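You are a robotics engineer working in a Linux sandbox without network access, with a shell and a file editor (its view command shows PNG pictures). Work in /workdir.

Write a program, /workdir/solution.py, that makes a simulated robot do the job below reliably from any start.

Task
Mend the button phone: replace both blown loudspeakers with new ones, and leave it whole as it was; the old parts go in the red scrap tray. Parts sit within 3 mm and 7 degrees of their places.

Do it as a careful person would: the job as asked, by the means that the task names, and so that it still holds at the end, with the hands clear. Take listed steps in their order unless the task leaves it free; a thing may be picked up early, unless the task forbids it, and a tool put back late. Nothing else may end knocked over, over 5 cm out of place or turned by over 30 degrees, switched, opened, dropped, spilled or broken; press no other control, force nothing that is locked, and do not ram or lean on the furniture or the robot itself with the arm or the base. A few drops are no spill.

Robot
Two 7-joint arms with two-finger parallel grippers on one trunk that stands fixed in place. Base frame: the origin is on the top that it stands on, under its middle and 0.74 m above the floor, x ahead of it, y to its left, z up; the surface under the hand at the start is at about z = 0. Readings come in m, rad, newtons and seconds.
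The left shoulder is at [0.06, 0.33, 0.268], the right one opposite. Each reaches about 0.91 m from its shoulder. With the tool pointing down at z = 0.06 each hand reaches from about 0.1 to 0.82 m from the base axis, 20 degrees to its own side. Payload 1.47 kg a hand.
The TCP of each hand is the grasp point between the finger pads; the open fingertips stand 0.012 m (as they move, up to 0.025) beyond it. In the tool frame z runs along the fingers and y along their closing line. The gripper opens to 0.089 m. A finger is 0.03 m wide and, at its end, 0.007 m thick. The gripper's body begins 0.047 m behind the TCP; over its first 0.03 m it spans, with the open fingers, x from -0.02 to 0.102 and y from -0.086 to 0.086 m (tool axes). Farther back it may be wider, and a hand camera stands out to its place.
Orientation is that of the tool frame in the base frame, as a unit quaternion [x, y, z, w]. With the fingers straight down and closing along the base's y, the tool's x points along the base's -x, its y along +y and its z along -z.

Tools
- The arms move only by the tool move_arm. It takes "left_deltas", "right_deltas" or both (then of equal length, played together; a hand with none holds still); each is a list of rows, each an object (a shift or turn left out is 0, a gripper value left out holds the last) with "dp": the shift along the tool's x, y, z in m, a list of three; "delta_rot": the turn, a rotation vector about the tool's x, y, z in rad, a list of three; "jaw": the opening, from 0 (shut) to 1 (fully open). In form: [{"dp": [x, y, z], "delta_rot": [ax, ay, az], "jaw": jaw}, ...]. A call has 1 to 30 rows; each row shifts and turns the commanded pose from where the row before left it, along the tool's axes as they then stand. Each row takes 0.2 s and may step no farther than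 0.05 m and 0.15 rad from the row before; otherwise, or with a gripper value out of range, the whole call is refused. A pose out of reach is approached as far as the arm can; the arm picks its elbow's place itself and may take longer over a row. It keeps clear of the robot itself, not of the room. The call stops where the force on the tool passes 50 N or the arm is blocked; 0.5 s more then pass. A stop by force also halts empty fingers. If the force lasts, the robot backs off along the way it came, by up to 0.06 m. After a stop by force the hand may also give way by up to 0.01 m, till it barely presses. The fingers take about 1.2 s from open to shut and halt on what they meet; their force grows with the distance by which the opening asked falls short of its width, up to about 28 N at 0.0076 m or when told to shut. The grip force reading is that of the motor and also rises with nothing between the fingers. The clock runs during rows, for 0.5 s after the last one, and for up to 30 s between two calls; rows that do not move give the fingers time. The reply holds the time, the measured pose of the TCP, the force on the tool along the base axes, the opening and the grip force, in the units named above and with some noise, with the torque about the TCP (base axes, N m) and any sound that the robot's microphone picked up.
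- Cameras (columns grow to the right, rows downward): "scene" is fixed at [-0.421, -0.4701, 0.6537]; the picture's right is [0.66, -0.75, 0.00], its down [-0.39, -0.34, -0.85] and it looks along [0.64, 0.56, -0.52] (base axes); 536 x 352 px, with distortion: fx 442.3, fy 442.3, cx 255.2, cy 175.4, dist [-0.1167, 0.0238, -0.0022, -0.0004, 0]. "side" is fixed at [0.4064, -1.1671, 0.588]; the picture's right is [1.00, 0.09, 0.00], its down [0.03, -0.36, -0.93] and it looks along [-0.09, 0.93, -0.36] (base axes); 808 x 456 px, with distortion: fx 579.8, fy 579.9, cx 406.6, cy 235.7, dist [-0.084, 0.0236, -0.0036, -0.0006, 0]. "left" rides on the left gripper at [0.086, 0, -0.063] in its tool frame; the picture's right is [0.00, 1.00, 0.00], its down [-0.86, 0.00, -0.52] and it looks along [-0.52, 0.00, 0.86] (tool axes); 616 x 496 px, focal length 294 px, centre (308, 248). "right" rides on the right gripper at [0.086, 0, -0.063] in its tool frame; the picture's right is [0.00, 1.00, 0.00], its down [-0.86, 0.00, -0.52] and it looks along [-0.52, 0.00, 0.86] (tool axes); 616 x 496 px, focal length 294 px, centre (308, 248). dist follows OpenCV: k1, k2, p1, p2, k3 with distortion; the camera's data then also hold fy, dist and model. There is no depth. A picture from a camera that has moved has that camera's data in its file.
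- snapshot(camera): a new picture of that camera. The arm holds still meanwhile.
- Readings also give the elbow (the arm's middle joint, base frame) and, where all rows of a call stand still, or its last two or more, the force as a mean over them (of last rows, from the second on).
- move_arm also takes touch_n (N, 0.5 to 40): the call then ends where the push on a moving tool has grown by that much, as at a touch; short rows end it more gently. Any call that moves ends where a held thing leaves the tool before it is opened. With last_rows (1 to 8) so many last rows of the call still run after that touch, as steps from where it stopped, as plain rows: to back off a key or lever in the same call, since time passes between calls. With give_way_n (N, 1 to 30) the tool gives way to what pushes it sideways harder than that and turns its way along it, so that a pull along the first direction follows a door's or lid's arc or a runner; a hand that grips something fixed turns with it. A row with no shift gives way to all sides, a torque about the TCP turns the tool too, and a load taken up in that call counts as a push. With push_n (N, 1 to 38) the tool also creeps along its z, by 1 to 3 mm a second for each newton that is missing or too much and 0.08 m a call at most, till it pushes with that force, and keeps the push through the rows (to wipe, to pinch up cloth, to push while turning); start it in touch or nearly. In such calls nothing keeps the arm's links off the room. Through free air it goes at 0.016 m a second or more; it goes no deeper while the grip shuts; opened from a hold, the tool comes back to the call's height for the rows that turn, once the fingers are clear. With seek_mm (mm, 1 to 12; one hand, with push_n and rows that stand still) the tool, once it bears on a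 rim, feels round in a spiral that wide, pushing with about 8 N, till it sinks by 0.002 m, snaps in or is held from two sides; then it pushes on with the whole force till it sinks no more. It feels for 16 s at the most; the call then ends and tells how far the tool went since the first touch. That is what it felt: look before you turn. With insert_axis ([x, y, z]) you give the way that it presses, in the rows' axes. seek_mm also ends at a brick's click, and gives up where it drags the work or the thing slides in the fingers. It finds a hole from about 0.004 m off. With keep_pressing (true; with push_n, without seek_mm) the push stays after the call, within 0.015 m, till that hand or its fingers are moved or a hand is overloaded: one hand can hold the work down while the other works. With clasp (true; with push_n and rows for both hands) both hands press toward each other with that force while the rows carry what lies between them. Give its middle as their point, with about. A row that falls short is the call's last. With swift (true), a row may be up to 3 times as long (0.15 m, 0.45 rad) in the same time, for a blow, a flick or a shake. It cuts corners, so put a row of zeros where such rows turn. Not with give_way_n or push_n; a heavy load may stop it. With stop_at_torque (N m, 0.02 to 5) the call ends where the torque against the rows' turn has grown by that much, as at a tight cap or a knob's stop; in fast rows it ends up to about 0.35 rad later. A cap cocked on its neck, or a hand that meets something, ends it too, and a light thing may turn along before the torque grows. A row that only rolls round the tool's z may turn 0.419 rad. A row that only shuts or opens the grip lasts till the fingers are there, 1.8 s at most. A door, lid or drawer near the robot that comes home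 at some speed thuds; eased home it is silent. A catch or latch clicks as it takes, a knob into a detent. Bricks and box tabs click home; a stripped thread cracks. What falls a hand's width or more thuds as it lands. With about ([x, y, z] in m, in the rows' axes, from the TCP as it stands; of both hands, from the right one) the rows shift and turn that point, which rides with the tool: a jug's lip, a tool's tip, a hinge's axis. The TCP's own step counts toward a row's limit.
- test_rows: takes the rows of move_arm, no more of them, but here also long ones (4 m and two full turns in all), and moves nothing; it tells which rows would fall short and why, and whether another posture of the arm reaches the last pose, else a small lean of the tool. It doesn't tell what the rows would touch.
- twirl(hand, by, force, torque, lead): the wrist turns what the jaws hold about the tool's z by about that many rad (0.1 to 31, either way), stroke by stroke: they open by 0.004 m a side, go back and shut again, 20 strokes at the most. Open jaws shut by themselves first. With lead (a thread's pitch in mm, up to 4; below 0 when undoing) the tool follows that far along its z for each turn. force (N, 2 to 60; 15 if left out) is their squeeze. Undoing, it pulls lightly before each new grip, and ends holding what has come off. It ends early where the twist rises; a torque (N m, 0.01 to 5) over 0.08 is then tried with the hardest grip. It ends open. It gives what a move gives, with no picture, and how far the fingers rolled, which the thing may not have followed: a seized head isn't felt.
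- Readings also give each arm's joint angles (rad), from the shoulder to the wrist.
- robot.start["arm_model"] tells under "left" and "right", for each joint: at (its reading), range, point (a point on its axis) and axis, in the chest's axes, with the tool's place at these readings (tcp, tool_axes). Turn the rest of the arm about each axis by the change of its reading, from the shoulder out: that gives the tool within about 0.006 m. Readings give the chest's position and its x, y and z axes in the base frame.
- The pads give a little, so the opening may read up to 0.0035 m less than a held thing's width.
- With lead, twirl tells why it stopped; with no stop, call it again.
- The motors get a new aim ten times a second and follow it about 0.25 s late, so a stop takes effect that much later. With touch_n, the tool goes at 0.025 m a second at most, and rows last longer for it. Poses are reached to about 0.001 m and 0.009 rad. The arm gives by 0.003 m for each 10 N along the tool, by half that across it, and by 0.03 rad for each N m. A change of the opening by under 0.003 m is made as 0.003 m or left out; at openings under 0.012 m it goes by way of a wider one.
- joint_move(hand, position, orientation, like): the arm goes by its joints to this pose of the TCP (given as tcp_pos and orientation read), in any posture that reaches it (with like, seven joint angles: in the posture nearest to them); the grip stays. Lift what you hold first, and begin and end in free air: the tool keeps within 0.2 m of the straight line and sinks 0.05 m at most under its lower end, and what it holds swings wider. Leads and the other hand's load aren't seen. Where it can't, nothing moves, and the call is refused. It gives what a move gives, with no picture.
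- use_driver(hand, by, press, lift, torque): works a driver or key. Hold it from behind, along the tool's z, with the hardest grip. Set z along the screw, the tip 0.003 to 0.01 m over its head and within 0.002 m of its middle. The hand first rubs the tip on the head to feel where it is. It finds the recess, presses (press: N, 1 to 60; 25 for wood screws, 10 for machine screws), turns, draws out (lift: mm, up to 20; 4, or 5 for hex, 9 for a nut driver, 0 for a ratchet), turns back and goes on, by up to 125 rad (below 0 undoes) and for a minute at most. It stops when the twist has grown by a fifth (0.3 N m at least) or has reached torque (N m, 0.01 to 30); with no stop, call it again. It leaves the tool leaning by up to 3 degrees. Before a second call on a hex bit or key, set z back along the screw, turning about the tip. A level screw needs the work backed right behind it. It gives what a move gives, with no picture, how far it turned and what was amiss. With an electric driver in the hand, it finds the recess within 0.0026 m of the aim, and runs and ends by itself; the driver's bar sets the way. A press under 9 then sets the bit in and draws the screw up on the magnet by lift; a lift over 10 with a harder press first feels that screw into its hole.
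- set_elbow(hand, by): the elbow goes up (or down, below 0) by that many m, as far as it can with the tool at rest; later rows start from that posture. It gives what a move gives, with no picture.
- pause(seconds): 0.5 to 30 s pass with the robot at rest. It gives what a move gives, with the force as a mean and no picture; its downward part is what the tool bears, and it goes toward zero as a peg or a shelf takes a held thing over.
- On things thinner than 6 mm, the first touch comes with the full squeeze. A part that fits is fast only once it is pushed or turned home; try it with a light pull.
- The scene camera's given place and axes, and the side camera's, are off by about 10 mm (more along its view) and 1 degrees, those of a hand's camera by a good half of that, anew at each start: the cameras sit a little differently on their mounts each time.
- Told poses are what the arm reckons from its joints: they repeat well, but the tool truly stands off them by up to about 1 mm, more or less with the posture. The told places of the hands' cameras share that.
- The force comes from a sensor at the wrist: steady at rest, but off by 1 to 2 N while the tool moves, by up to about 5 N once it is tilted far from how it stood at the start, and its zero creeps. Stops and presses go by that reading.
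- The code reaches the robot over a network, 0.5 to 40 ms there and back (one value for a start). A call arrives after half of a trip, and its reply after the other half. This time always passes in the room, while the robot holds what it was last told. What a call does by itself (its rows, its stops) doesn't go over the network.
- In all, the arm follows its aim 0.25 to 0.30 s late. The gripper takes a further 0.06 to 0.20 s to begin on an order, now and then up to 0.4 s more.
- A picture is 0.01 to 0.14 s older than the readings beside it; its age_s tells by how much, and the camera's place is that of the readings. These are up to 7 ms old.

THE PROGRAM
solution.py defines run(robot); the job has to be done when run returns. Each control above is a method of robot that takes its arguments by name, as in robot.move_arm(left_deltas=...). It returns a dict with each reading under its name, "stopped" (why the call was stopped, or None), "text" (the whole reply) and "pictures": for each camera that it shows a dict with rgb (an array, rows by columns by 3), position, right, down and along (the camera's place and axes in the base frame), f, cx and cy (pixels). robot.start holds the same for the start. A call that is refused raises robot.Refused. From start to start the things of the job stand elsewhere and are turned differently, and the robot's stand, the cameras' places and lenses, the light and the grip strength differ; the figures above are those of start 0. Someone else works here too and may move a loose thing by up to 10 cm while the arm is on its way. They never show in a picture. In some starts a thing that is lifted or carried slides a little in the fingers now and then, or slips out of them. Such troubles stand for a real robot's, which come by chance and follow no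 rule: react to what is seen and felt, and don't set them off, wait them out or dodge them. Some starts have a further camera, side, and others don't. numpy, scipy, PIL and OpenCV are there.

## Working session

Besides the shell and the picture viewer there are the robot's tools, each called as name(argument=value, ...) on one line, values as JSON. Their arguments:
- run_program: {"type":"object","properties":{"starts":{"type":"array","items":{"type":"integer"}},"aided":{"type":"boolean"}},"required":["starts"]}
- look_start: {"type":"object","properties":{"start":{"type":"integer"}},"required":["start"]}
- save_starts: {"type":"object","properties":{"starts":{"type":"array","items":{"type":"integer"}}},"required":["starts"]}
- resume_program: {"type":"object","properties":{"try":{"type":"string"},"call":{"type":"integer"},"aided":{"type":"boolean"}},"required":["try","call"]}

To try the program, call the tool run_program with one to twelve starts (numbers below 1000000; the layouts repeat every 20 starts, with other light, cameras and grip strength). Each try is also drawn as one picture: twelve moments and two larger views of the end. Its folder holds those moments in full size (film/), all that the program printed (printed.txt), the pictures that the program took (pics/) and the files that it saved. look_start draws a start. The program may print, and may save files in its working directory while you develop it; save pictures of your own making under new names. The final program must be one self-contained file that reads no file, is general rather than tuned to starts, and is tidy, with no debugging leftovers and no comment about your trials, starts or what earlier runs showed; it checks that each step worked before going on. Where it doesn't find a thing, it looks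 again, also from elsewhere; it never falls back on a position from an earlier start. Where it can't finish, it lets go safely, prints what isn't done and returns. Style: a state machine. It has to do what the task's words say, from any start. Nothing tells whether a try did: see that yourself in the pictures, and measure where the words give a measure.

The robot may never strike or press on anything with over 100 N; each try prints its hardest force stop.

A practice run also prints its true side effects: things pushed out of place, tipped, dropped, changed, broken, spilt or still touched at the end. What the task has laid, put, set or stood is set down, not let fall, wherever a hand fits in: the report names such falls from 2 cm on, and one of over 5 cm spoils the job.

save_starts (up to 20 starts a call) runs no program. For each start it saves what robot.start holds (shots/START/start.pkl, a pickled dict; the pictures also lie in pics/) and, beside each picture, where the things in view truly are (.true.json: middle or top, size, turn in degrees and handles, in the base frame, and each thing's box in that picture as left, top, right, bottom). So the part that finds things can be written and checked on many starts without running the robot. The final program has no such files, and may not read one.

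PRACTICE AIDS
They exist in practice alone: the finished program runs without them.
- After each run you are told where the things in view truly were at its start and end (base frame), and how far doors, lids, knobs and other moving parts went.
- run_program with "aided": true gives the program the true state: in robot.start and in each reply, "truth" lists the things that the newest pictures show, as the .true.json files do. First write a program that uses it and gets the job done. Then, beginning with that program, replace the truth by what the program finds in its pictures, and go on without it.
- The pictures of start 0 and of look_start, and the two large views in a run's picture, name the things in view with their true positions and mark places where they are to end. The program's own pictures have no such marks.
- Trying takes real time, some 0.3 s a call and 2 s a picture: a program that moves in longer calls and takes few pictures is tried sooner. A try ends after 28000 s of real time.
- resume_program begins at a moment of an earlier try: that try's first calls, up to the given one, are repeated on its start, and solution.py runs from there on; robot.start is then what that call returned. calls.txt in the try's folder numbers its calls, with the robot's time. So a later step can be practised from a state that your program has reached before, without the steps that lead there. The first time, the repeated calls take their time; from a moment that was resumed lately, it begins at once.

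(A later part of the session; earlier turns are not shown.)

```bash
cd /workdir && cat src/g_job.py | sed -n 1,330p
```

```text
# ---------------------------------------------------------------- the job

ASIDE, SCRAP, HOME = "lay aside", "scrap", "fit"
HIGH, HOVER = 0.36, 0.105       # heights of the TCP: above the leaflet, above all parts
CARRY = 0.052                   # height of the underside of a carried part
CLOSED_TOP, TRAY_FLOOR = 0.0457, 0.004
LOOKOUTS = ((0.29, 0.18), (0.38, 0.05), (0.24, 0.02), (0.36, 0.32))     # on either side
LOOKOUT_HEIGHT = 0.45
PATIENCE = 7                    # troubles in one step before the job is given up
PRESS_LIMIT = 46.0
UPSIDE_DOWN = frame(turn=(np.pi, 0, 0))
PROBES = np.array([(0, 0), (0, 0), (1, 0), (-1, 0), (0, 1), (0, -1), (2, 0), (-2, 0),
                   (1, 1), (-1, -1), (1, -1), (-1, 1)]) * 0.0008
FINGERPRINTS = np.vstack([rectangle((-0.017, 0.017), span, 0.002)
                          for span in ((0.016, 0.029), (-0.029, -0.016))])
HAND = rectangle((-0.03, 0.105), (-0.09, 0.09), 0.03)


@dataclass(frozen=True)
class Kind:
    """How a kind of part is gripped and fitted."""
    model: Model
    sunk: float             # its top in the phone, below the top of the closed phone
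    bite: float             # how far the fingertips reach below its top
    rim: float              # how much too high it may stand when it misses its place
    slack: float            # how much too high it may stand when it has found its place
    handle: float = 0.0     # where along its length it is gripped
    catch: float = None     # where it is pressed to snap in, below its top


COVER = Kind(BACK_COVER, sunk=0.0, bite=0.011, rim=0.011, slack=0.003, catch=0.0)
INNER = Kind(INNER_COVER, sunk=0.0037, bite=0.0085, rim=0.01, slack=0.0028, handle=SEAT,
             catch=0.011)
CELL = Kind(BATTERY, sunk=0.004, bite=0.007, rim=0.011, slack=0.0013)
NEW = Kind(NEW_SPEAKER, sunk=0.0076, bite=0.0058, rim=0.003, slack=0.0013)
BLOWN = Kind(BLOWN_SPEAKER, sunk=0.0076, bite=0.0058, rim=0.003, slack=0.0013)


@dataclass(eq=False)
class Part:
    name: str
    kind: Kind
    home: np.ndarray        # its place in the phone
    pose: np.ndarray        # where it was last seen or put

    @property
    def model(self):
        return self.kind.model

    @property
    def at_home(self):
        return gap(self.pose, self.home)[0] < 0.004


@dataclass
class Step:
    goal: str
    part: Part
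    arm: Arm
    troubles: int = 0
    failed: list = field(default_factory=list)      # tool poses that came to nothing


class Job:
    """The state machine.  Each state is a method that returns the next state."""

    def __init__(self, robot):
        self.robot = robot
        self.arms = [Arm(robot, "left"), Arm(robot, "right")]
        self.main = self.arm = None     # the arm that works on the phone; the one now at work
        self.phone = self.tray = self.bench = None
        self.parts, self.steps, self.troubles = [], [], 0
        self.in_hand = None             # pose of the held part in the tool frame
        self.view = None

    def run(self):
        state = self.survey
        while state:
            try:
                state = state()
            except (Trouble, self.robot.Refused) as trouble:
                print(f"trouble: {trouble}")
                state = self.after_trouble()

    @property
    def step(self):
        return self.steps[0]

    @property
    def part(self):
        return self.step.part

    # ------------------------------------------------------------ states

    def survey(self):
        """Finds the phone, the tray and the new loudspeakers from above."""
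        self.arm, views, speakers = None, [], []
        for arm in self.arms:
            arm.move(at_height(arm.aim, HIGH), opening=FULL_OPENING)
        for arm in sorted(self.arms, key=lambda arm: arm.sign * arm.aim[1, 3]):
            self.go_to_lookout(arm, LOOKOUTS[0])
        for lookout in LOOKOUTS:
            for arm in self.arms:
                if lookout != LOOKOUTS[0]:
                    self.take_over(arm)
                    self.go_to_lookout(arm, lookout)
                view = arm.look()
                views.append(view)
                if self.phone is None:
                    self.phone = first(BACK_COVER.find(view, view.camera, 0.45, [CLOSED_TOP]))
                if self.tray is None:
                    self.tray = first(TRAY.find(view, view.camera, 0.45, [TRAY.height / 2]))
                found = NEW_SPEAKER.find(view, view.camera, 0.45, [0.012])
                speakers = list(distinct(speakers + on_bench(view, found), 0.035))
            if self.phone is not None and self.tray is not None and len(speakers) >= 2:
                self.bench = Bench(views)
                self.main = self.arms[0] if self.phone[1, 3] > 0 else self.arms[1]
                return partial(self.plan, speakers[:2])
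        raise Trouble("the phone, the tray or a new loudspeaker is not to be seen")

    def plan(self, speakers):
        """Measures the phone, and lists the steps."""
        self.take_over(self.main)
        self.phone = self.calibrate(self.phone)

        def part(name, kind, along=0.0, pose=None):
            home = self.phone @ frame((along, 0, -kind.sunk))
            return Part(name, kind, home, home if pose is None else pose)

        layers = [part("back cover", COVER), part("battery", CELL), part("inner cover", INNER)]
        blown = [part("blown loudspeaker", BLOWN, along) for along in (SEAT, -SEAT)]
        new = [part("new loudspeaker", NEW, along, pose)
               for along, pose in zip((SEAT, -SEAT), speakers)]
        self.parts = layers + blown + new
        self.steps = [Step(goal, part, self.main)
                      for goal, parts in ((ASIDE, layers), (SCRAP, blown), (HOME, new + layers[::-1]))
                      for part in parts]
        return self.locate

    def locate(self):
        """Looks at the part from close above, and seeks it if it has gone."""
        part = self.part
        self.take_over(self.step.arm)
        if not self.arm.calibrated:
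            self.calibrate(self.parts[0].pose)
        for _ in range(4):
            above = first(pose for pose in self.grips() if self.can_grip(pose))
            if above is None:
                return self.change_hands
            expected = part.pose
            self.hover(expected, heading_and_lean(above))
            seen = self.recognise(part, self.view)
            part.pose = self.seek(part) if seen is None else seen
            if seen is not None and apart(seen, expected) < 0.025:
                return self.grip
        raise Trouble(f"the {part.name} is not where it seemed to be")

    def change_hands(self):
        """Leaves a part that this arm cannot reach to the other one."""
        step = self.step
        if step.arm is not self.main:
            self.steps.pop(0)
            raise Trouble(f"neither hand reaches the {step.part.name}")
        self.steps.insert(0, Step(ASIDE, step.part, self.other(step.arm)))
        return self.locate

    def grip(self):
        """Takes the part and lifts it."""
        part, arm = self.part, self.arm
        grip = first(pose for pose in self.grips(self.view) if self.can_grip(pose))
        if grip is None:
            return self.change_hands
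        self.step.failed.append(grip)
        arm.move(at_height(grip, max(HOVER, grip[2, 3] + 0.03)),
                 shifted(grip, (part.kind.bite + 0.012) * UP), opening=part.model.width + 0.012)
        if arm.feel(grip, force=4, step=0.003):
            if arm.pose[2, 3] - grip[2, 3] > part.kind.bite - 0.0035:
                raise Trouble(f"the fingers met something beside the {part.name}")
            arm.move(shifted(arm.aim, 0.001 * UP))
        arm.set_opening(0)
        if not self.fingers_on(part):
            raise Trouble(f"the fingers missed the {part.name}")
        self.step.failed.pop()
        self.in_hand = self.centred(part, inverse(arm.pose) @ part.pose)
        arm.move(shifted(arm.aim, 0.016 * UP), step=0.004)
        self.carry(part.pose)
        askew = part.model.round and max(tilt_of(part.pose), tilt_of(grip)) > 0.2
        if askew and self.step.goal == HOME:
            return self.grip_anew
        return self.delivery

    def delivery(self):
        return {ASIDE: self.lay_aside, SCRAP: self.scrap, HOME: self.insert}[self.step.goal]

    def grip_anew(self):
        """Has the held part laid down flat, to be taken again from there."""
        if self.step.goal != ASIDE:
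            self.steps.insert(0, Step(ASIDE, self.part, self.arm))
        return self.lay_aside

    def lay_aside(self):
        place = first(pose for pose in self.free_places() if self.can_put(pose))
        if place is None:
            raise Trouble(f"there is no room for the {self.part.name}")
        self.step.failed.append(place)
        self.carry(place)
        self.look_at_grip()
        self.set_down(place)
        return self.next_step

    def scrap(self):
        for _ in range(4):
            place = first(pose for pose in self.tray_places() if self.can_put(pose))
            if place is None:
                self.step.arm = self.other(self.arm)
                self.steps.insert(0, Step(ASIDE, self.part, self.arm))
                return self.lay_aside
            self.carry(place)
            expected, self.tray = self.tray, self.find_tray()
            if apart(expected, self.tray) < 0.008:
                self.step.failed.append(place)
                self.set_down(place)
                return self.next_step
        raise Trouble("the tray is not where it seemed to be")

    def insert(self):
        """Lowers the part into its place by feel, and lets go."""
        part, arm = self.part, self.arm
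        home = self.turned_for_reach(part.home) if part.model.round else part.home
        self.carry(home)
        for count, offset in enumerate(PROBES):
            if count % 4 == 0:
                self.look_at_grip()
                if tilt_of(self.in_hand) > 0.15 or self.depth_of_bite() < 0.003:
                    self.step.troubles += 1
                    return self.grip_anew
            target = home @ frame((*offset, 0)) @ inverse(self.in_hand)
            clear = shifted(target, (part.kind.rim + 0.002) * UP)
            arm.move(clear, step=0.01)
            met = arm.feel(shifted(target, -0.004 * UP))
            self.check_grip()
            if met and (arm.pose @ self.in_hand)[2, 3] - home[2, 3] < part.kind.slack:
                part.pose = part.home
                self.let_go()
                return self.inspect if part.kind.catch is None else self.press
            arm.move(clear, step=0.01)
        raise Trouble(f"the {part.name} does not go into its place")

    def press(self):
        """Presses a cover in its middle with the fingertips till it snaps in."""
        part, arm = self.part, self.arm
        if not self.lies_at_home(part.kind.slack):
            raise Trouble(f"the {part.name} lies askew on the phone")
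        down = hand_pose(part.home[:3, 3], heading_and_lean(arm.aim)[0])
        down = shifted(down, (fingertip(0.02) - part.kind.catch) * UP)
        arm.move(shifted(down, 0.03 * UP), shifted(down, 0.007 * UP), opening=0.02, rest=3)
        rest = arm.read("contact_force")[2]
        for force in (15, 28, 38, PRESS_LIMIT):
            more = force - (arm.read("contact_force")[2] - rest)
            if more > 1:
                arm.feel(shifted(down, -0.02 * UP), force=more, step=0.0008)
                if arm.heard("snap"):
                    break
        arm.move(shifted(down, 0.02 * UP), step=0.01)
        return self.inspect

    def inspect(self):
        if not self.lies_at_home(0.001):
            raise Trouble(f"the {self.part.name} is not home")
        return self.next_step

    def next_step(self):
        step = self.steps.pop(0)
        print(f"done: {step.goal} the {step.part.name}")
        return self.locate if self.steps else self.withdraw

    def after_trouble(self):
        counter = self.step if self.steps else self
        counter.troubles += 1
        if counter.troubles > PATIENCE:
            return self.give_up
        return self.recover if self.steps else self.survey

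    def recover(self):
        """Gets the hand free, and takes the step up again."""
        arm = self.arm
        if self.in_hand is not None:
            self.part.pose = arm.pose @ self.in_hand
            if self.fingers_on(self.part):
                self.carry(self.part.pose)
                return self.grip_anew
            self.in_hand = None
            self.part.pose = flat(*self.part.pose[:2, 3], self.part.model.height,
                                  yaw_of(self.part.pose))
        self.rise()
        return self.locate

    def give_up(self):
        """Sets down what is held, and tells what is left."""
        for step in self.steps:
            print(f"NOT DONE: {step.goal} the {step.part.name}")
        if not self.steps:
            print("NOT DONE: the phone was not opened")
        with suppress(Trouble, self.robot.Refused):
            if self.in_hand is not None:
                self.arm.feel(at_height(self.arm.aim, 0.015), step=0.002)
                self.let_go()
        return self.withdraw

    def withdraw(self):
        with suppress(Trouble, self.robot.Refused):
            if self.arm:
                self.arm.move(at_height(self.arm.aim, max(self.arm.aim[2, 3], 0.25)))
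        return None

    # ------------------------------------------------------------ moving about

    def other(self, arm):
        return self.arms[arm is self.arms[0]]

    def go_to_lookout(self, arm, lookout):
        arm.move(at_height(arm.aim, max(arm.aim[2, 3], HIGH)), opening=FULL_OPENING)
        arm.swing(overlook(lookout[0], arm.sign * lookout[1], LOOKOUT_HEIGHT))

    def take_over(self, arm):
        """Gives this arm the bench; the other one waits high up on its own side."""
        if arm is self.arm:
            return
        idle = self.other(arm)
        busy = [pose for pose in (self.phone, self.tray) if pose is not None]
```

```bash
cd /workdir && cat src/g_job.py | sed -n 330,620p; cat dv.py
```

```text
        busy = [pose for pose in (self.phone, self.tray) if pose is not None]
        for azimuth, radius in ((0, 0.3), (0.3, 0.35), (0.6, 0.38)):
            azimuth *= idle.sign
            spot = idle.shoulder + radius * np.array([np.cos(azimuth), np.sin(azimuth)])
            rest = hand_pose((*spot, HIGH), azimuth - idle.sign * 2.3)
            if all(apart(rest, pose) > 0.33 for pose in busy):
                break
        idle.move(at_height(idle.aim, HIGH))
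        idle.swing(rest)
        self.arm = arm
        arm.move(at_height(arm.aim, HIGH))
        arm.swing(hand_pose((0.3, arm.sign * 0.08, HIGH), -arm.sign * np.pi / 2))

    def route(self, target):
        """The way to a pose: first up, then across, then down."""
        height = max(self.arm.aim[2, 3], target[2, 3])
        if self.in_hand is None:
            height = max(height, HOVER)
        return at_height(self.arm.aim, height), at_height(target, height), target

    def rise(self):
        self.arm.move(at_height(self.arm.aim, max(self.arm.aim[2, 3], HOVER)))

    def hover(self, pose, attitude):
        """Looks at a pose from close above, with this heading and lean of the tool."""
        above = hand_pose(pose[:3, 3], *attitude) @ frame((0, 0, -0.07))
        above = at_height(above, max(above[2, 3], 0.09))
        self.arm.move(*self.route(above), opening=0.07, rest=1)
        self.view = self.arm.look()

    def holding_pose(self, place, height=None):
        """The tool's pose at which the held part is at this place, its underside at height."""
        model = self.part.model
        level = flat(*place[:3, 3], yaw_of(place))
        held = self.in_hand
        if model.round or tilt_of(held) > 0.15:
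            held = UPSIDE_DOWN @ flat(*(UPSIDE_DOWN @ held)[:3, 3], yaw_of(UPSIDE_DOWN @ held))
        if height is not None:
            level = at_height(level, height + model.height)
        return level @ inverse(held)

    def carry(self, place):
        self.arm.move(*self.route(self.holding_pose(place, CARRY)), step=0.03, rest=1)
        self.check_grip()

    def set_down(self, place):
        """Lowers the held part till it stands, and lets go."""
        part, arm = self.part, self.arm
        target = self.holding_pose(place)
        droop = part.model.length / 2 * np.sin(tilt_of(target @ self.in_hand))
        met = (arm.feel(shifted(target, (droop + 0.004) * UP), force=4, step=0.004)
               or arm.feel(shifted(target, -0.006 * UP)))
        self.check_grip()
        if not met or arm.pose[2, 3] - target[2, 3] > droop + 0.005:
            raise Trouble(f"the {part.name} found no ground to stand on")
        part.pose = place
        self.let_go()

    def let_go(self):
        self.arm.move(shifted(self.arm.aim, 0.0005 * UP))
        self.arm.set_opening(min(self.arm.opening + 0.012, FULL_OPENING))
        self.in_hand = None
        self.rise()

    # ------------------------------------------------------------ choosing poses

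    def grips(self, view=None):
        """Tool poses for gripping the part, the most promising first."""
        part, arm, kind = self.part, self.arm, self.part.kind
        back = frame((0, 0, -fingertip(part.model.width)))
        if part.at_home or not part.model.round:
            pose = part.pose if tilt_of(part.pose) > 0.05 else flat(*part.pose[:3, 3], yaw_of(part.pose))
            grips = [pose @ frame((kind.handle, 0, -kind.bite), (0, 0, turn)) @ UPSIDE_DOWN @ back
                     for turn in (0, np.pi)]
            return sorted(grips, key=lambda grip: abs(arm.twist(grip)))
        middle = apply(part.pose, (0, 0, -part.model.height / 2))
        spot = np.append(middle[:2], part.pose[2, 3] - kind.bite)
        grips = [hand_pose(spot + 0.005 * abs(pitch) * UP, heading, (0, pitch, 0)) @ back
                 for heading in np.radians(np.arange(0, 360, 15)) for pitch in (0, -0.25, 0.25)]
        grips = [grip for grip in grips if abs(arm.twist(grip)) < WRIST_RANGE
                 and (grip[:2, 3] - spot[:2]) @ (spot[:2] - arm.shoulder) >= 0]
        return self.varied(sorted(grips, key=lambda grip: self.awkwardness(grip, view)))

    def awkwardness(self, grip, view):
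        """How badly this grip on a loudspeaker suits the things around it and the arm."""
        part, arm = self.part, self.arm
        heading = heading_and_lean(grip)[0]
        ground = flat(*part.pose[:2, 3], part.pose[2, 3] - part.model.height, heading)
        crowding = max(0.02 - self.bench.room_at(apply(ground, HAND)).min(), 0) / 0.04
        cost = crowding ** 2 + 0.15 * abs(arm.twist(grip) - arm.twist(arm.aim)) + 4 * tilt_of(grip)
        cost += 2 * sum(gap(grip, failed)[1] < 0.4 for failed in self.step.failed)
        if view is not None and tilt_of(part.pose) > 0.2:
            cost += 6 * abs(grip[:3, 1] @ part.pose[:3, 2])
        elif view is not None:
            cost += 6 * (1 - view.shows(view.bare, apply(ground, FINGERPRINTS)).mean())
        return cost

    @staticmethod
    def varied(poses):
        """The first few poses that differ well from each other."""
        kept = []
        for pose in poses:
            if all(gap(pose, other)[1] > (0.6 if abs(tilt_of(pose) - tilt_of(other)) < 0.1 else 0)
                   for other in kept):
                kept.append(pose)
        return kept[:14]

    def can_grip(self, grip):
        return self.arm.reaches(*self.route(grip))

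    def can_put(self, place):
        return self.arm.reaches(*self.route(self.holding_pose(place, CARRY)),
                                self.holding_pose(place))

    def turned_for_reach(self, place):
        """Of a place and its half turn, the one that twists the wrist less."""
        return min((place, place @ flat(0, 0, 0, np.pi)),
                   key=lambda pose: abs(self.arm.twist(self.holding_pose(pose))))

    def free_places(self):
        """Places on the bare bench for the held part, the handiest first."""
        model, bench = self.part.model, self.bench
        taken = np.zeros(bench.SHAPE, bool)
        for other in self.parts:
            if other is not self.part:
                taken |= bench.covered(other.pose, other.model.length + 0.02, other.model.width + 0.02)
        taken |= bench.covered(self.tray, TRAY.length + 0.02, TRAY.width + 0.02)
        for failed in self.step.failed:
            taken |= bench.covered(failed, 0.06, 0.06)
        rated = []
        for turn in (0, np.pi / 2, -np.pi / 2):
            yaw = yaw_of(self.phone) + turn
            points = bench.bare_places(max(model.length + 0.024, 0.07), model.width + 0.046, yaw, taken)
            hand = points + self.part.kind.handle * np.array([np.cos(yaw), np.sin(yaw), 0])
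            fair = bench.room_at(hand) > 0.09
            for arm in self.arms:
                distance = np.linalg.norm(hand[:, :2] - arm.shoulder, axis=1)
                fair &= (distance > 0.23) & (distance < (0.65 if arm in (self.arm, self.main) else 2))
            cost = np.linalg.norm(points[:, :2] - self.phone[:2, 3], axis=1) + 0.06 * abs(turn)
            rated += [(c, *point[:2], yaw) for c, point in zip(cost[fair], points[fair])]
        places = (flat(x, y, model.height, yaw) for _, x, y, yaw in sorted(rated))
        clear = (place for place in places if bench.room_at(
            np.linspace(self.phone[:3, 3], place[:3, 3], 12)).min() > 0.05)
        for place in islice(distinct(clear, 0.04), 12):
            yield self.turned_for_reach(place) if model.round else place

    def tray_places(self):
        """Places on the tray's floor for the held loudspeaker, the handiest first."""
        floor = at_height(self.tray, TRAY_FLOOR + self.part.model.height)
        others = [part.pose for part in self.parts if part.kind is BLOWN and part is not self.part]
        places = [floor @ frame((x, y, 0)) for y in (0, 0.012, -0.012) for x in (0.022, -0.022)]
        places = [place for place in places if all(apart(place, other) > 0.036 for other in others)
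                  and all(apart(place, failed) > 0.005 for failed in self.step.failed)]
        return [self.turned_for_reach(place @ flat(0, 0, 0, turn))
                for turn in (0, np.pi / 2) for place in places]

    # ------------------------------------------------------------ looking and feeling

    def calibrate(self, cover):
        """Measures how the camera sits on the hand by views of the back cover; returns its pose."""
        arm, views, poses = self.arm, [], []
        heading = min((yaw_of(cover), yaw_of(cover) + np.pi),
                      key=lambda heading: abs(wrap(heading - arm.azimuth(cover))))
        for along, roll, pitch in ((0, 0, 0), (0, 1.1, 0), (0, -1.1, 0), (0, 0, 0.45),
                                   (0.03, 0, 0), (-0.03, 0, 0)):
            target = hand_pose(cover[:3, 3], heading + roll, (0, pitch, 0)) @ frame((along, 0, -0.075))
            if abs(arm.twist(target)) > WRIST_RANGE or not arm.reaches(*self.route(target)):
                continue
            arm.move(*self.route(target), opening=FULL_OPENING, rest=1)
            view = arm.look()
            near = [flat(0, 0, 0, yaw_of(cover) + turn) for turn in (-0.07, 0, 0.07)]
            pose = first(BACK_COVER.find(view, cover, 0.05, list(cover[2, 3] + 0.007 * np.arange(-2, 3)), near))
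            if pose is not None:
                views.append(view)
                poses.append(pose)
                cover = flat(*pose[:2, 3], cover[2, 3], yaw_of(pose))
        if len(views) < 4:
            raise Trouble("the back cover could not be seen from enough sides")
        arm.calibrated = True
        pose = fit_mount(BACK_COVER, views, poses)
        return flat(*pose[:3, 3], yaw_of(pose))

    def recognise(self, part, view, span=0.13):
        """The part's pose if the view shows it within span of where it was, or None."""
        model = part.model
        if part.kind is BLOWN and part.at_home:
            return part.home
        found = model.confirm(view, [part.pose])
        if not found or part.kind is BLOWN:
            heights = [model.height + ground for ground in (0, 0.008, 0.018, 0.03)]
            found = model.find(view, part.pose, span, heights)
        twins = [other.pose for other in self.parts if other.kind is part.kind and other is not part]
        found = [pose for pose in found if all(apart(pose, twin) > 0.015 for twin in twins)]
        return min(found, key=lambda pose: apart(pose, part.pose), default=None)

    def overviews(self, near):
        """Yields views from above: first over a pose, then from the lookouts."""
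        arm = self.arm
        for height in (0.25, 0.35):
            above = at_height(arm.aim, height)
            if arm.reaches(*self.route(above)):
                arm.move(*self.route(above), rest=1)
                yield arm.look()
        for x, y in LOOKOUTS:
            for side in (1, -1):
                self.go_to_lookout(arm, (x, side * min(y, 0.15)))
                yield arm.look()

    def seek(self, part):
        for view in self.overviews(part.pose):
            pose = self.recognise(part, view, 0.3)
            if pose is not None:
                return pose
        raise Trouble(f"the {part.name} is not to be seen")

    def find_tray(self):
        for view in chain([self.arm.look()], self.overviews(self.tray)):
            pose = first(TRAY.find(view, self.tray, 0.15))
            if pose is not None:
                return pose
        raise Trouble("the tray is not to be seen")

    def lies_at_home(self, slack):
        part = self.part
        self.hover(part.home, (heading_and_lean(self.arm.aim)[0], (0, 0, 0)))
        pose = first(part.model.confirm(self.view, [part.home]))
        if pose is None:
            return False
        off = inverse(part.home) @ pose
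        part.pose = pose
        return np.linalg.norm(off[:2, 3]) < 0.0015 and off[2, 3] < slack

    def fingers_on(self, part):
        return abs(self.arm.opening - part.model.width) < 0.004

    def check_grip(self):
        if not self.fingers_on(self.part):
            raise Trouble(f"the {self.part.name} has slipped out")

    @staticmethod
    def centred(part, in_hand):
        """The pose in the hand after the fingers have squared the part between them."""
        held = UPSIDE_DOWN @ in_hand
        pitch = np.arctan2(held[0, 2], held[2, 2])
        turn = 0 if part.model.round or held[0, 0] > 0 else np.pi
        return UPSIDE_DOWN @ frame((held[0, 3], 0, held[2, 3]), (0, pitch, 0)) @ flat(0, 0, 0, turn)

    def depth_of_bite(self):
        top = apply(self.in_hand, (self.part.kind.handle, 0, 0))
        return fingertip(self.arm.opening) - top[2]

    def look_at_grip(self):
        """Measures how the held part sits between the fingers."""
        if self.part.kind is BLOWN:
            return
        model, view = self.part.model, self.arm.look()
        held = view.tool @ self.in_hand
        pose = first(model.confirm(view, [held], GRIPPED))
        if pose is None:
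            handle = frame((self.part.kind.handle, 0, 0))
            guesses = [held @ handle @ frame((x, 0, z), (0, pitch, 0)) @ inverse(handle)
                       for x in np.arange(-0.009, 0.01, 0.003) for z in (0, -0.003)
                       for pitch in (0, -0.15, 0.15)]
            pose = first(model.confirm(view, guesses, GRIPPED))
        if pose is not None:
            self.in_hand = inverse(view.tool) @ pose


def first(items):
    return next(iter(items), None)


def on_bench(view, poses):
    """Those of the poses that the view shows with bench around them."""
    ring = disc(0, 0.024, None).outline
    return [pose for pose in poses if view.shows(view.bench, pose[:3, 3] + ring).mean() > 0.45]


def run(robot):
    Job(robot).run()
# development helpers for vision
import pickle,glob,sys,os
sys.path.insert(0,"/workdir")
_src=''.join(open(f).read()+'\n' for f in sorted(glob.glob('/workdir/src/[a-d]_*.py')))
exec(compile(_src,'vision','exec'),globals())
from PIL import Image
MODE=os.environ.get('MODE','A')
def load(f,mount=None):
    d=pickle.load(open(f,'rb')); p=dict(d['pic'])
    if 'png' in d:
        p['rgb']=cv2.imdecode(d['png'],1)[:,:,::-1]; pos=d['pose'][:3,3]; op=d['opening']
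    else:
        l=d['last']; pos=np.array(l['left_tcp_pos']); op=l['left_grip_width']
    v=View(p,pos,(d['mount'] if 'mount' in d else CAMERA_MOUNT).copy() if mount is None else mount); v.d=d; v.name=f
    return v
def save(im,f): Image.fromarray(np.clip(np.nan_to_num(im),0,255).astype(np.uint8)).save(f)
def ortho(v,pose,L,W,res):
    u,w=np.meshgrid(np.arange(-L/2,L/2+1e-9,res),np.arange(W/2,-W/2-1e-9,-res))
    return v.colours(v.project(apply(pose,np.dstack([u,w,0*u]))))
def grid(im,L,W,res,step=0.01):
    im=np.nan_to_num(im).copy()
    for u in np.arange(-int(L/2/step)*step,L/2,step):
        c=int(round((u+L/2)/res)); im[::4,c]=(255,255,0)
    for w in np.arange(-int(W/2/step)*step,W/2,step):
        r=int(round((W/2-w)/res)); im[r,::4]=(255,255,0)
    return im
```

```bash
cd /workdir && wc -l runs/015_start0/log.txt && cut -c1-210 runs/015_start0/log.txt | sed -n 1,135p
```

```text
348 runs/015_start0/log.txt
0s survey  
      look v001 
      look v002 
7s plan  
      look v003 
      look v004 
      look v005 
      look v006 
      look v007 
      look v008 
    calibrate (array([275.4, 159.5,  45.1,   0. ,   0. , -89.9]), array([ 3.2, -1.5,  9.6,  0.4,  0.1,  0. ]))
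40s locate back cover left
      look v009 [([0.275, 0.16, 0.038], -90.0, 0)]
    recognise (array([275.4, 159.4,  45.3,   0.1,  -0.2, -90. ]), 'home', array([ 0.1, -0. ,  0.2,  0.1, -0.2, -0. ]))
42s grip back cover left
       44.9 {'touch_n': 4}   [275.8 159.6  56.4] [-0.1, 0.0, 0.0] 0.07
       48.4   ['heard: pop'] [275.6 159.2  72.2] [-0.3, -0.1, -0.4] 0.058
50s lay_aside back cover left
      look v010 [([0.384, 0.173, 0.06], -90.0, 0)]
    look_at_grip [  0.    0.  -11.2   0.3  -0.2   0. ]
       55.0 {'touch_n': 4}   [384.1 172.4  30.3] [-0.2, -0.1, -0.4] 0.058
       57.1 {'touch_n': 3.0} stopped in row 8 (left hand): the force on the tool changed by as much as was asked; the commanded pose now li  [384.3 172.2  25.8] [-0.5, 0.2, 0.5] 0.058
    set_down [384.  172.   15.    0.    0.  -89.9]
done: lay aside the back cover
60s locate battery left
      look v011 [([0.275, 0.16, 0.036], -90.0, 0)]
    recognise (array([275.5, 159.8,  40.3,   0.3,  -0.1, -90. ]), 'home', array([-0.3,  0.1, -0.8,  0.3, -0.1, -0. ]))
62s grip battery left
       64.9 {'touch_n': 4}   [276.2 159.5  57.3] [-0.2, -0.3, -0.3] 0.0552
69s lay_aside battery left
      look v012 [([0.161, 0.121, 0.058], -90.0, 0)]
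    look_at_grip [ -0.3  -0.  -17.2  -0.   -0.    0. ]
       76.0 {'touch_n': 4}   [160.7 120.3  32.4] [-0.3, -0.1, -0.6] 0.0432
       77.8 {'touch_n': 3.0} stopped in row 7 (left hand): the force on the tool changed by as much as was asked; the commanded pose now li  [160.8 120.1  27.1] [-0.3, -0.3, -0.6] 0.0432
    set_down [160.  120.   11.    0.    0.  -89.9]
done: lay aside the battery
81s locate inner cover left
      look v013 [([0.275, 0.16, 0.035], -90.0, 0)]
    recognise (array([275.4, 159.5,  41.7,   0.1,  -0.1, -90. ]), 'home', array([-0. ,  0. ,  0.3,  0.1, -0.1, -0. ]))
83s grip inner cover left
       86.0 {'touch_n': 4}   [275.1 110.3  56.5] [-0.1, -0.4, 0.2] 0.0632
       89.3   ['heard: pop'] [275.  110.4  72.8] [-0.2, -0.3, -0.3] 0.0508
91s lay_aside inner cover left
      look v014 [([0.344, 0.34, 0.06], -90.0, 1)]
    look_at_grip [-49.    0.1 -14.6   0.    0.4  -0. ]
       96.5 {'touch_n': 4}   [344.2 290.9  32.2] [-0.3, -0.4, 0.4] 0.0508
       98.5 {'touch_n': 3.0} stopped in row 7 (left hand): the force on the tool changed by as much as was asked; the commanded pose now li  [344.6 290.9  28.4] [-0.3, -0.4, 0.4] 0.0508
    set_down [344.  340.   13.5   0.    0.  -89.9]
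done: lay aside the inner cover
101s locate blown loudspeaker left
      look v015 [([0.275, 0.209, 0.033], -90.0, 0), ([0.275, 0.111, 0.033], -90.0, 0)]
    recognise (array([275.4, 110.5,  37.5,   0. ,   0. , -89.9]), 'home', array([ 0.,  0.,  0.,  0.,  0., -0.]))
104s grip blown loudspeaker left
       106.4 {'touch_n': 4}   [275.4 110.5  57.2] [-0.2, -0.3, 0.1] 0.0344
110s scrap blown loudspeaker left
      look v016 [([0.285, -0.209, 0.057], -90.0, 0)]
    find_tray [ 269.2 -225.2   12.5    0.     0.    90. ]
      look v017 [([0.269, -0.203, 0.058], -90.0, 0)]
    find_tray [ 281.2 -225.2   12.5    0.     0.    90. ]
      look v018 [([0.282, -0.203, 0.058], -90.0, 0)]
    find_tray [ 281.2 -225.2   12.5    0.     0.    90. ]
       119.8 {'touch_n': 4}   [ 281.4 -203.1   38.1] [-0.4, -0.6, 0.2] 0.022
       122.1 {'touch_n': 3.0} stopped in row 9 (left hand): the force on the tool changed by as much as was asked; the commanded pose now li  [ 281.4 -203.2   33.2] [-0.4, -0.4, 0.5] 0.022
    set_down [ 281.2 -203.2   14.     0.     0.   -90. ]
done: scrap the blown loudspeaker
125s locate blown loudspeaker left
      look v019 [([0.275, 0.209, 0.033], -90.0, 0)]
    recognise (array([275.3, 208.5,  37.5,   0. ,   0. , -89.9]), 'home', array([ 0.,  0.,  0.,  0.,  0., -0.]))
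128s grip blown loudspeaker left
       131.2 {'touch_n': 4}   [275.6 208.8  56.5] [-0.4, -0.4, 0.1] 0.0336
135s scrap blown loudspeaker left
      look v020 [([0.284, -0.247, 0.059], -90.0, 0)]
    find_tray [ 283.4 -231.5   12.5    0.     0.    82.5]
       142.8 {'touch_n': 4}   [ 281.3 -247.2   37.7] [-0.2, -0.2, 0.2] 0.022
       144.9 {'touch_n': 3.0} stopped in row 8 (left hand): the force on the tool changed by as much as was asked; the commanded pose now li  [ 281.2 -247.9   33.2] [-0.3, -0.4, 0.6] 0.022
    set_down [ 281.2 -247.2   14.     0.     0.   -90. ]
done: scrap the blown loudspeaker
148s locate new loudspeaker left
      look v021 [([0.077, -0.058, 0.005], 178.0, 0), ([0.397, 0.078, 0.005], 174.0, 0)]
    recognise (array([ 76.3, -56.8,   7.1,  -0.7,  -0.2,  27.6]), '', '')
151s grip new loudspeaker left
       155.6 {'touch_n': 4}   [ 77.  -57.8  27.4] [-0.3, -0.3, 0.2] 0.0336
162s insert new loudspeaker left
      look v022 [([0.275, 0.109, 0.061], 148.0, 0), ([0.397, 0.078, 0.005], 174.0, 0)]
    look_at_grip [  0.9   0.1 -17.5  -0.   -0.7  -0. ]
       169.0 {'touch_n': 3.0} stopped in row 6 (left hand): the force on the tool changed by as much as was asked; the commanded pose now li  [274.9 110.7  56.5] [-0.3, -0.4, 0.6] 0.0216
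       off home [ 0.5 -0.4  1.6  0.1 -0.1 -0.1]
       172.2 {'touch_n': 3.0} stopped in row 6 (left hand): the force on the tool changed by as much as was asked; the commanded pose now li  [275.8 111.4  56.6] [-0.2, -0.3, 0.5] 0.0216
       off home [-0.2  0.5  1.7  0.2  0.  -0.1]
       175.3 {'touch_n': 3.0} stopped in row 5 (left hand): the force on the tool changed by as much as was asked; the commanded pose now li  [274.8 111.   57.1] [0.1, -0.3, 0.2] 0.0216
       off home [ 0.2 -0.7  2.2 -0.4  0.   0.3]
       178.7 {'touch_n': 3.0} stopped in row 6 (left hand): the force on the tool changed by as much as was asked; the commanded pose now li  [275.5 111.5  56.6] [-0.3, -0.4, 0.6] 0.0216
       off home [-0.4  0.1  1.7 -0.1  0.3  0.3]
      look v023 [([0.276, 0.111, 0.038], 148.0, 1), ([0.397, 0.078, 0.005], 174.0, 0)]
    look_at_grip [  0.9   0.1 -17.4   0.1  -0.8   0. ]
       181.9 {'touch_n': 3.0} stopped in row 5 (left hand): the force on the tool changed by as much as was asked; the commanded pose now li  [275.8 111.4  56.5] [-0.4, -0.4, 1.4] 0.0216
       off home [-0.3  0.4  1.6  0.1  0.1 -0.2]
       185.1 {'touch_n': 3.0} stopped in row 6 (left hand): the force on the tool changed by as much as was asked; the commanded pose now li  [274.5 111.5  56.6] [-0.4, -0.6, 0.6] 0.0216
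       off home [-0.4 -0.8  1.7  0.1  0.1  0.3]
       188.0 {'touch_n': 3.0} stopped in row 4 (left hand): the force on the tool changed by as much as was asked; the commanded pose now li  [276.  109.8  58.4] [-0.4, -0.3, 0.8] 0.0216
       off home [ 1.6  0.6  3.5  0.1 -0.7 -0.2]
       191.1 {'touch_n': 3.0} stopped in row 5 (left hand): the force on the tool changed by as much as was asked; the commanded pose now li  [274.5 112.8  58.2] [-0.2, -0.7, 0.8] 0.0216
       off home [-1.7 -0.8  3.3  0.1  0.1  0.3]
      look v024 [([0.274, 0.113, 0.038], 148.0, 1), ([0.397, 0.078, 0.005], 174.0, 0)]
    look_at_grip [  0.9   0.1 -17.5   0.1  -0.7   0. ]
       194.2 {'touch_n': 3.0} stopped in row 5 (left hand): the force on the tool changed by as much as was asked; the commanded pose now li  [276.2 111.   57.5] [-0.5, -0.4, 1.0] 0.0216
       off home [ 0.1  0.9  2.5  0.2  0.2 -0.1]
       197.6 {'touch_n': 3.0} stopped in row 7 (left hand): the force on the tool changed by as much as was asked; the commanded pose now li  [274.3 111.2  56.5] [-0.2, -0.7, 0.4] 0.0216
       off home [ 0.  -0.9  1.5  0.4 -0.2 -0.1]
       200.6 {'touch_n': 3.0} stopped in row 4 (left hand): the force on the tool changed by as much as was asked; the commanded pose now li  [274.  109.9  58.3] [-0.3, -0.6, 0.5] 0.0216
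       off home [ 1.3 -1.4  3.3 -0.3 -0.2  0.3]
       203.5 {'touch_n': 3.0} stopped in row 4 (left hand): the force on the tool changed by as much as was asked; the commanded pose now li  [275.7 112.1  57.6] [-0.7, -0.9, 0.4] 0.0216
       off home [-1.   0.4  2.6  0.1  0.2 -0.2]
trouble: the new loudspeaker does not go into its place
204s recover new loudspeaker left
206s grip_anew new loudspeaker left
206s lay_aside new loudspeaker left
      look v025 [([0.172, 0.044, 0.057], 148.0, 0), ([0.397, 0.078, 0.005], 174.0, 0)]
    look_at_grip [  0.7   0.1 -17.5  -0.1   0.2   0. ]
       210.9 {'touch_n': 4}   [171.8  44.1  31.5] [-0.4, -0.4, 0.1] 0.0216
       213.0 {'touch_n': 3.0} stopped in row 8 (left hand): the force on the tool changed by as much as was asked; the commanded pose now li  [172.1  43.6  27.1] [-0.2, -0.5, 0.6] 0.0216
    set_down [172.   44.   10.    0.    0.  -89.9]
done: lay aside the new loudspeaker
216s locate new loudspeaker left
      look v026 [([0.172, 0.044, 0.005], 148.0, 0), ([0.397, 0.078, 0.005], 174.0, 0)]
    recognise (array([172.2,  43.9,   8.2,  -0. ,  -0.1, -89.9]), '', '')
218s grip new loudspeaker left
       221.0 {'touch_n': 4}   [172.4  43.2  28. ] [-0.4, -0.5, 0.2] 0.0336
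225s insert new loudspeaker left
      look v027 [([0.275, 0.111, 0.058], 148.0, 0), ([0.397, 0.078, 0.005], 174.0, 0)]
    look_at_grip [  0.1   0.1 -18.4  -0.1  -0.6  -0. ]
       230.5 {'touch_n': 3.0} stopped in row 6 (left hand): the force on the tool changed by as much as was asked; the commanded pose now li  [275.2 110.3  56.6] [-0.2, -0.7, 0.5] 0.0216
       off home [ 0.2 -0.1  0.8  0.  -0.3  0.3]
233s inspect new loudspeaker left
      look v028 [([0.275, 0.111, 0.033], 148.0, 0), ([0.397, 0.078, 0.005], 174.0, 0)]
```

```bash
cd /workdir && tail -n 95 runs/015_start0/log.txt | cut -c1-230; ls runs/015_start0 | head -80; cat runs/015_start0/calls.txt | head -20
```

```text
       399.6 {'touch_n': 3.0} stopped in row 5 (left hand): the force on the tool changed by as much as was asked; the commanded pose now li  [275.7 210.4  57.7] [-0.5, -1.2, 0.5] 0.0216
       off home [-1.2  0.4  2.9 -0.   0.  -0.1]
      look v042 [([0.275, 0.111, 0.033], 148.0, 0), ([0.275, 0.211, 0.038], -172.0, 1)]
    look_at_grip [  0.9   0.1 -17.3  -0.   -1.1   0. ]
       402.6 {'touch_n': 3.0} stopped in row 4 (left hand): the force on the tool changed by as much as was asked; the commanded pose now li  [276.5 207.9  58.3] [-0.1, -0.5, 0.6] 0.0216
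       off home [ 1.3  1.2  3.5 -0.1 -0.2 -0.1]
       406.0 {'touch_n': 3.0} stopped in row 7 (left hand): the force on the tool changed by as much as was asked; the commanded pose now li  [275.  209.9  56.5] [0.2, -1.3, 0.7] 0.0216
       off home [-0.8 -0.3  1.7 -0.1 -0.2 -0.1]
       409.1 {'touch_n': 3.0} stopped in row 5 (left hand): the force on the tool changed by as much as was asked; the commanded pose now li  [274.9 208.7  57.4] [-0.1, -0.2, 0.4] 0.0216
       off home [ 0.4 -0.3  2.6 -0.  -0.1 -0.1]
       412.0 {'touch_n': 3.0} stopped in row 4 (left hand): the force on the tool changed by as much as was asked; the commanded pose now li  [275.8 209.6  57.3] [-0.4, -0.7, 0.3] 0.0216
       off home [-0.5  0.7  2.5  0.4  0.1  0.4]
trouble: the new loudspeaker does not go into its place
413s recover new loudspeaker left
414s grip_anew new loudspeaker left
414s lay_aside new loudspeaker left
      look v043 [([0.275, 0.111, 0.033], 148.0, 0), ([0.172, 0.045, 0.057], -172.0, 0)]
    look_at_grip [  0.6   0.1 -17.4  -0.2   0.1   0. ]
       420.0 {'touch_n': 4}   [172.2  44.9  31.9] [-0.2, -0.7, -0.1] 0.0216
       422.2 {'touch_n': 3.0} stopped in row 8 (left hand): the force on the tool changed by as much as was asked; the commanded pose now li  [172.3  44.6  26.9] [-0.3, -0.6, 0.5] 0.0216
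    set_down [172.   44.   10.    0.    0.  -89.9]
done: lay aside the new loudspeaker
425s locate new loudspeaker left
      look v044 [([0.275, 0.111, 0.033], 148.0, 0), ([0.172, 0.044, 0.005], -170.0, 0)]
    recognise (array([172.5,  44.6,   8.4,   0. ,   0.2, -89.9]), '', '')
427s grip new loudspeaker left
       430.3 {'touch_n': 4}   [172.9  44.9  28. ] [-0.2, -0.6, 0.3] 0.0336
435s insert new loudspeaker left
      look v045 [([0.275, 0.111, 0.033], 148.0, 0), ([0.274, 0.208, 0.058], -170.0, 0)]
    look_at_grip [  0.8   0.1 -18.4  -0.1  -0.1  -0. ]
       440.4 {'touch_n': 3.0} stopped in row 8 (left hand): the force on the tool changed by as much as was asked; the commanded pose now li  [275.4 209.1  56.4] [-0.3, -0.5, 0.7] 0.0216
       off home [ 0.2  0.2  0.5  0.  -0.1 -0.1]
443s inspect new loudspeaker left
      look v046 [([0.275, 0.111, 0.033], 148.0, 0), ([0.275, 0.208, 0.033], -170.0, 0)]
    lies_at_home (np.True_, array([-0.5,  0.4, -0.7,  0.1, -1. ,  0. ]))
done: fit the new loudspeaker
445s locate inner cover left
      look v047 [([0.344, 0.34, 0.007], -90.0, 0)]
    recognise (array([344.8, 339.9,  13.1,   0. ,  -0. , -90.1]), '', '')
447s grip inner cover left
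       450.2 {'touch_n': 4}   [344.7 291.1  27.4] [-0.3, -0.7, 0.5] 0.0624
455s insert inner cover left
      look v048 [([0.275, 0.16, 0.059], -90.0, 0)]
    look_at_grip [-48.9   0.1 -14.5   0.1  -0.1   0. ]
       462.1 {'touch_n': 3.0} stopped in row 14 (left hand): the force on the tool changed by as much as was asked; the commanded pose now l  [275.5 110.5  57.1] [-0.4, -0.6, 0.6] 0.0508
       off home [ 0.1  0.2  1.2 -0.1 -0.1 -0.1]
465s press inner cover left
      look v049 [([0.275, 0.16, 0.036], -90.0, 0)]
    lies_at_home (np.True_, array([ 0.2,  0.1,  1.2,  0.1, -0.1, -0.1]))
       472.3 {'touch_n': 15.0} stopped in row 17 (left hand): the force on the tool changed by as much as was asked; the commanded pose now l  [276.6 159.6  57.1] [-0.5, -0.2, 1.7] 0.02
       475.6 {'touch_n': 26.6} stopped in row 14 (left hand): the force on the tool changed by as much as was asked; the commanded pose now l ['heard: snap'] [276.1 160.2  55.8] [-0.9, -0.3, 3.0] 0.01
477s inspect inner cover left
      look v050 [([0.275, 0.16, 0.035], -90.0, 0)]
    lies_at_home (np.True_, array([-0.2, -0.1,  0.1,  0. , -0.1,  0. ]))
done: fit the inner cover
478s locate battery left
      look v051 [([0.161, 0.121, 0.006], -90.0, 0)]
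    recognise (array([160.9, 120.4,  10.1,  -0.3,  -0.1, -89.5]), '', '')
480s grip battery left
       483.2 {'touch_n': 4}   [160.6 120.2  26.8] [-0.3, -0.8, 0.2] 0.0548
488s insert battery left
      look v052 [([0.275, 0.16, 0.058], -90.0, 0)]
    look_at_grip [ -0.2  -0.1 -16.9  -0.1  -0.1   0.1]
       493.1 {'touch_n': 3.0} stopped in row 7 (left hand): the force on the tool changed by as much as was asked; the commanded pose now li  [275.6 158.8  66.8] [-0.3, -0.6, -0.3] 0.0428
       off home [ 0.4  0.2  8.8 -0.   0.2  0.2]
       496.5 {'touch_n': 3.0} stopped in row 7 (left hand): the force on the tool changed by as much as was asked; the commanded pose now li  [275.8 159.1  67.4] [-0.2, -0.9, -0.2] 0.0428
       off home [ 0.2  0.5  9.4  0.4 -0.2 -0.4]
       499.7 {'touch_n': 3.0} stopped in row 5 (left hand): the force on the tool changed by as much as was asked; the commanded pose now li  [275.1 158.1  67.8] [-0.5, 0.4, 0.2] 0.0428
       off home [ 1.  -0.3  9.8 -0.   0.3  0.2]
       504.9 {'touch_n': 3.0} stopped in row 16 (left hand): the force on the tool changed by as much as was asked; the commanded pose now l  [276.1 159.9  58.4] [-0.9, -1.0, 0.4] 0.0428
       off home [-0.7  0.7  0.4  0.   0.2  0.2]
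508s inspect battery left
      look v053 [([0.275, 0.161, 0.036], -90.0, 0)]
    lies_at_home (np.True_, array([-0.9,  0.2, -0.7,  0.4, -0.2,  0.1]))
done: fit the battery
510s locate back cover left
      look v054 [([0.384, 0.173, 0.008], -90.0, 0)]
    recognise (array([384.4, 172. ,  14.7,   0.1,  -0.1, -90.1]), '', '')
511s grip back cover left
       514.8 {'touch_n': 4}   [384.4 171.4  24.9] [-0.2, -0.8, 0.4] 0.07
520s insert back cover left
      look v055 [([0.275, 0.16, 0.059], -90.0, 1)]
    look_at_grip [ -0.9   0.  -10.5   0.3  -0.1   0.3]
       525.6 {'touch_n': 3.0} stopped in row 14 (left hand): the force on the tool changed by as much as was asked; the commanded pose now l  [275.6 158.2  57. ] [-0.2, -0.5, 0.9] 0.058
       off home [ 0.4  0.2  1.4 -0.1  0.  -0.1]
528s press back cover left
      look v056 [([0.275, 0.16, 0.039], -90.0, 0)]
    lies_at_home (np.True_, array([-0.5, -0.3,  1.3,  0.1, -0.2, -0.1]))
       535.3 {'touch_n': 15.0} stopped in row 16 (left hand): the force on the tool changed by as much as was asked; the commanded pose now l  [276.2 159.1  72. ] [-0.3, -1.2, 2.3] 0.0204
       538.6 {'touch_n': 26.1} stopped in row 14 (left hand): the force on the tool changed by as much as was asked; the commanded pose now l ['heard: snap'] [274.9 159.7  70.9] [-0.7, 0.7, 2.7] 0.0216
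540s inspect back cover left
      look v057 [([0.275, 0.16, 0.038], -90.0, 0)]
    lies_at_home (np.True_, array([-0.1,  0.1,  0.2,  0.2, -0.2, -0.1]))
done: fit the back cover
541s withdraw  left
calls.txt
film
film.png
log.txt
pics
printed.txt
solution.py
v001.pkl
v002.pkl
v003.pkl
v004.pkl
v005.pkl
v006.pkl
v007.pkl
v008.pkl
v009.pkl
v010.pkl
v011.pkl
v012.pkl
v013.pkl
v014.pkl
v015.pkl
v016.pkl
v017.pkl
v018.pkl
v019.pkl
v020.pkl
v021.pkl
v022.pkl
v023.pkl
v024.pkl
v025.pkl
v026.pkl
v027.pkl
v028.pkl
v029.pkl
v030.pkl
v031.pkl
v032.pkl
v033.pkl
v034.pkl
v035.pkl
v036.pkl
v037.pkl
v038.pkl
v039.pkl
v040.pkl
v041.pkl
v042.pkl
v043.pkl
v044.pkl
v045.pkl
v046.pkl
v047.pkl
v048.pkl
v049.pkl
v050.pkl
v051.pkl
v052.pkl
v053.pkl
v054.pkl
v055.pkl
v056.pkl
v057.pkl
1 1.2 s move_arm
2 2.2 s move_arm
3 3.0 s move_arm
4 4.5 s joint_move
5 5.3 s move_arm
6 6.7 s joint_move
7 6.7 s snapshot
8 12.7 s snapshot
9 15.8 s move_arm
10 18.3 s joint_move
11 19.1 s move_arm
12 22.0 s joint_move
13 22.0 s test_rows
14 24.6 s move_arm
15 24.6 s snapshot
16 24.8 s test_rows
17 27.5 s move_arm
18 27.5 s snapshot
19 27.7 s test_rows
20 32.0 s move_arm
```

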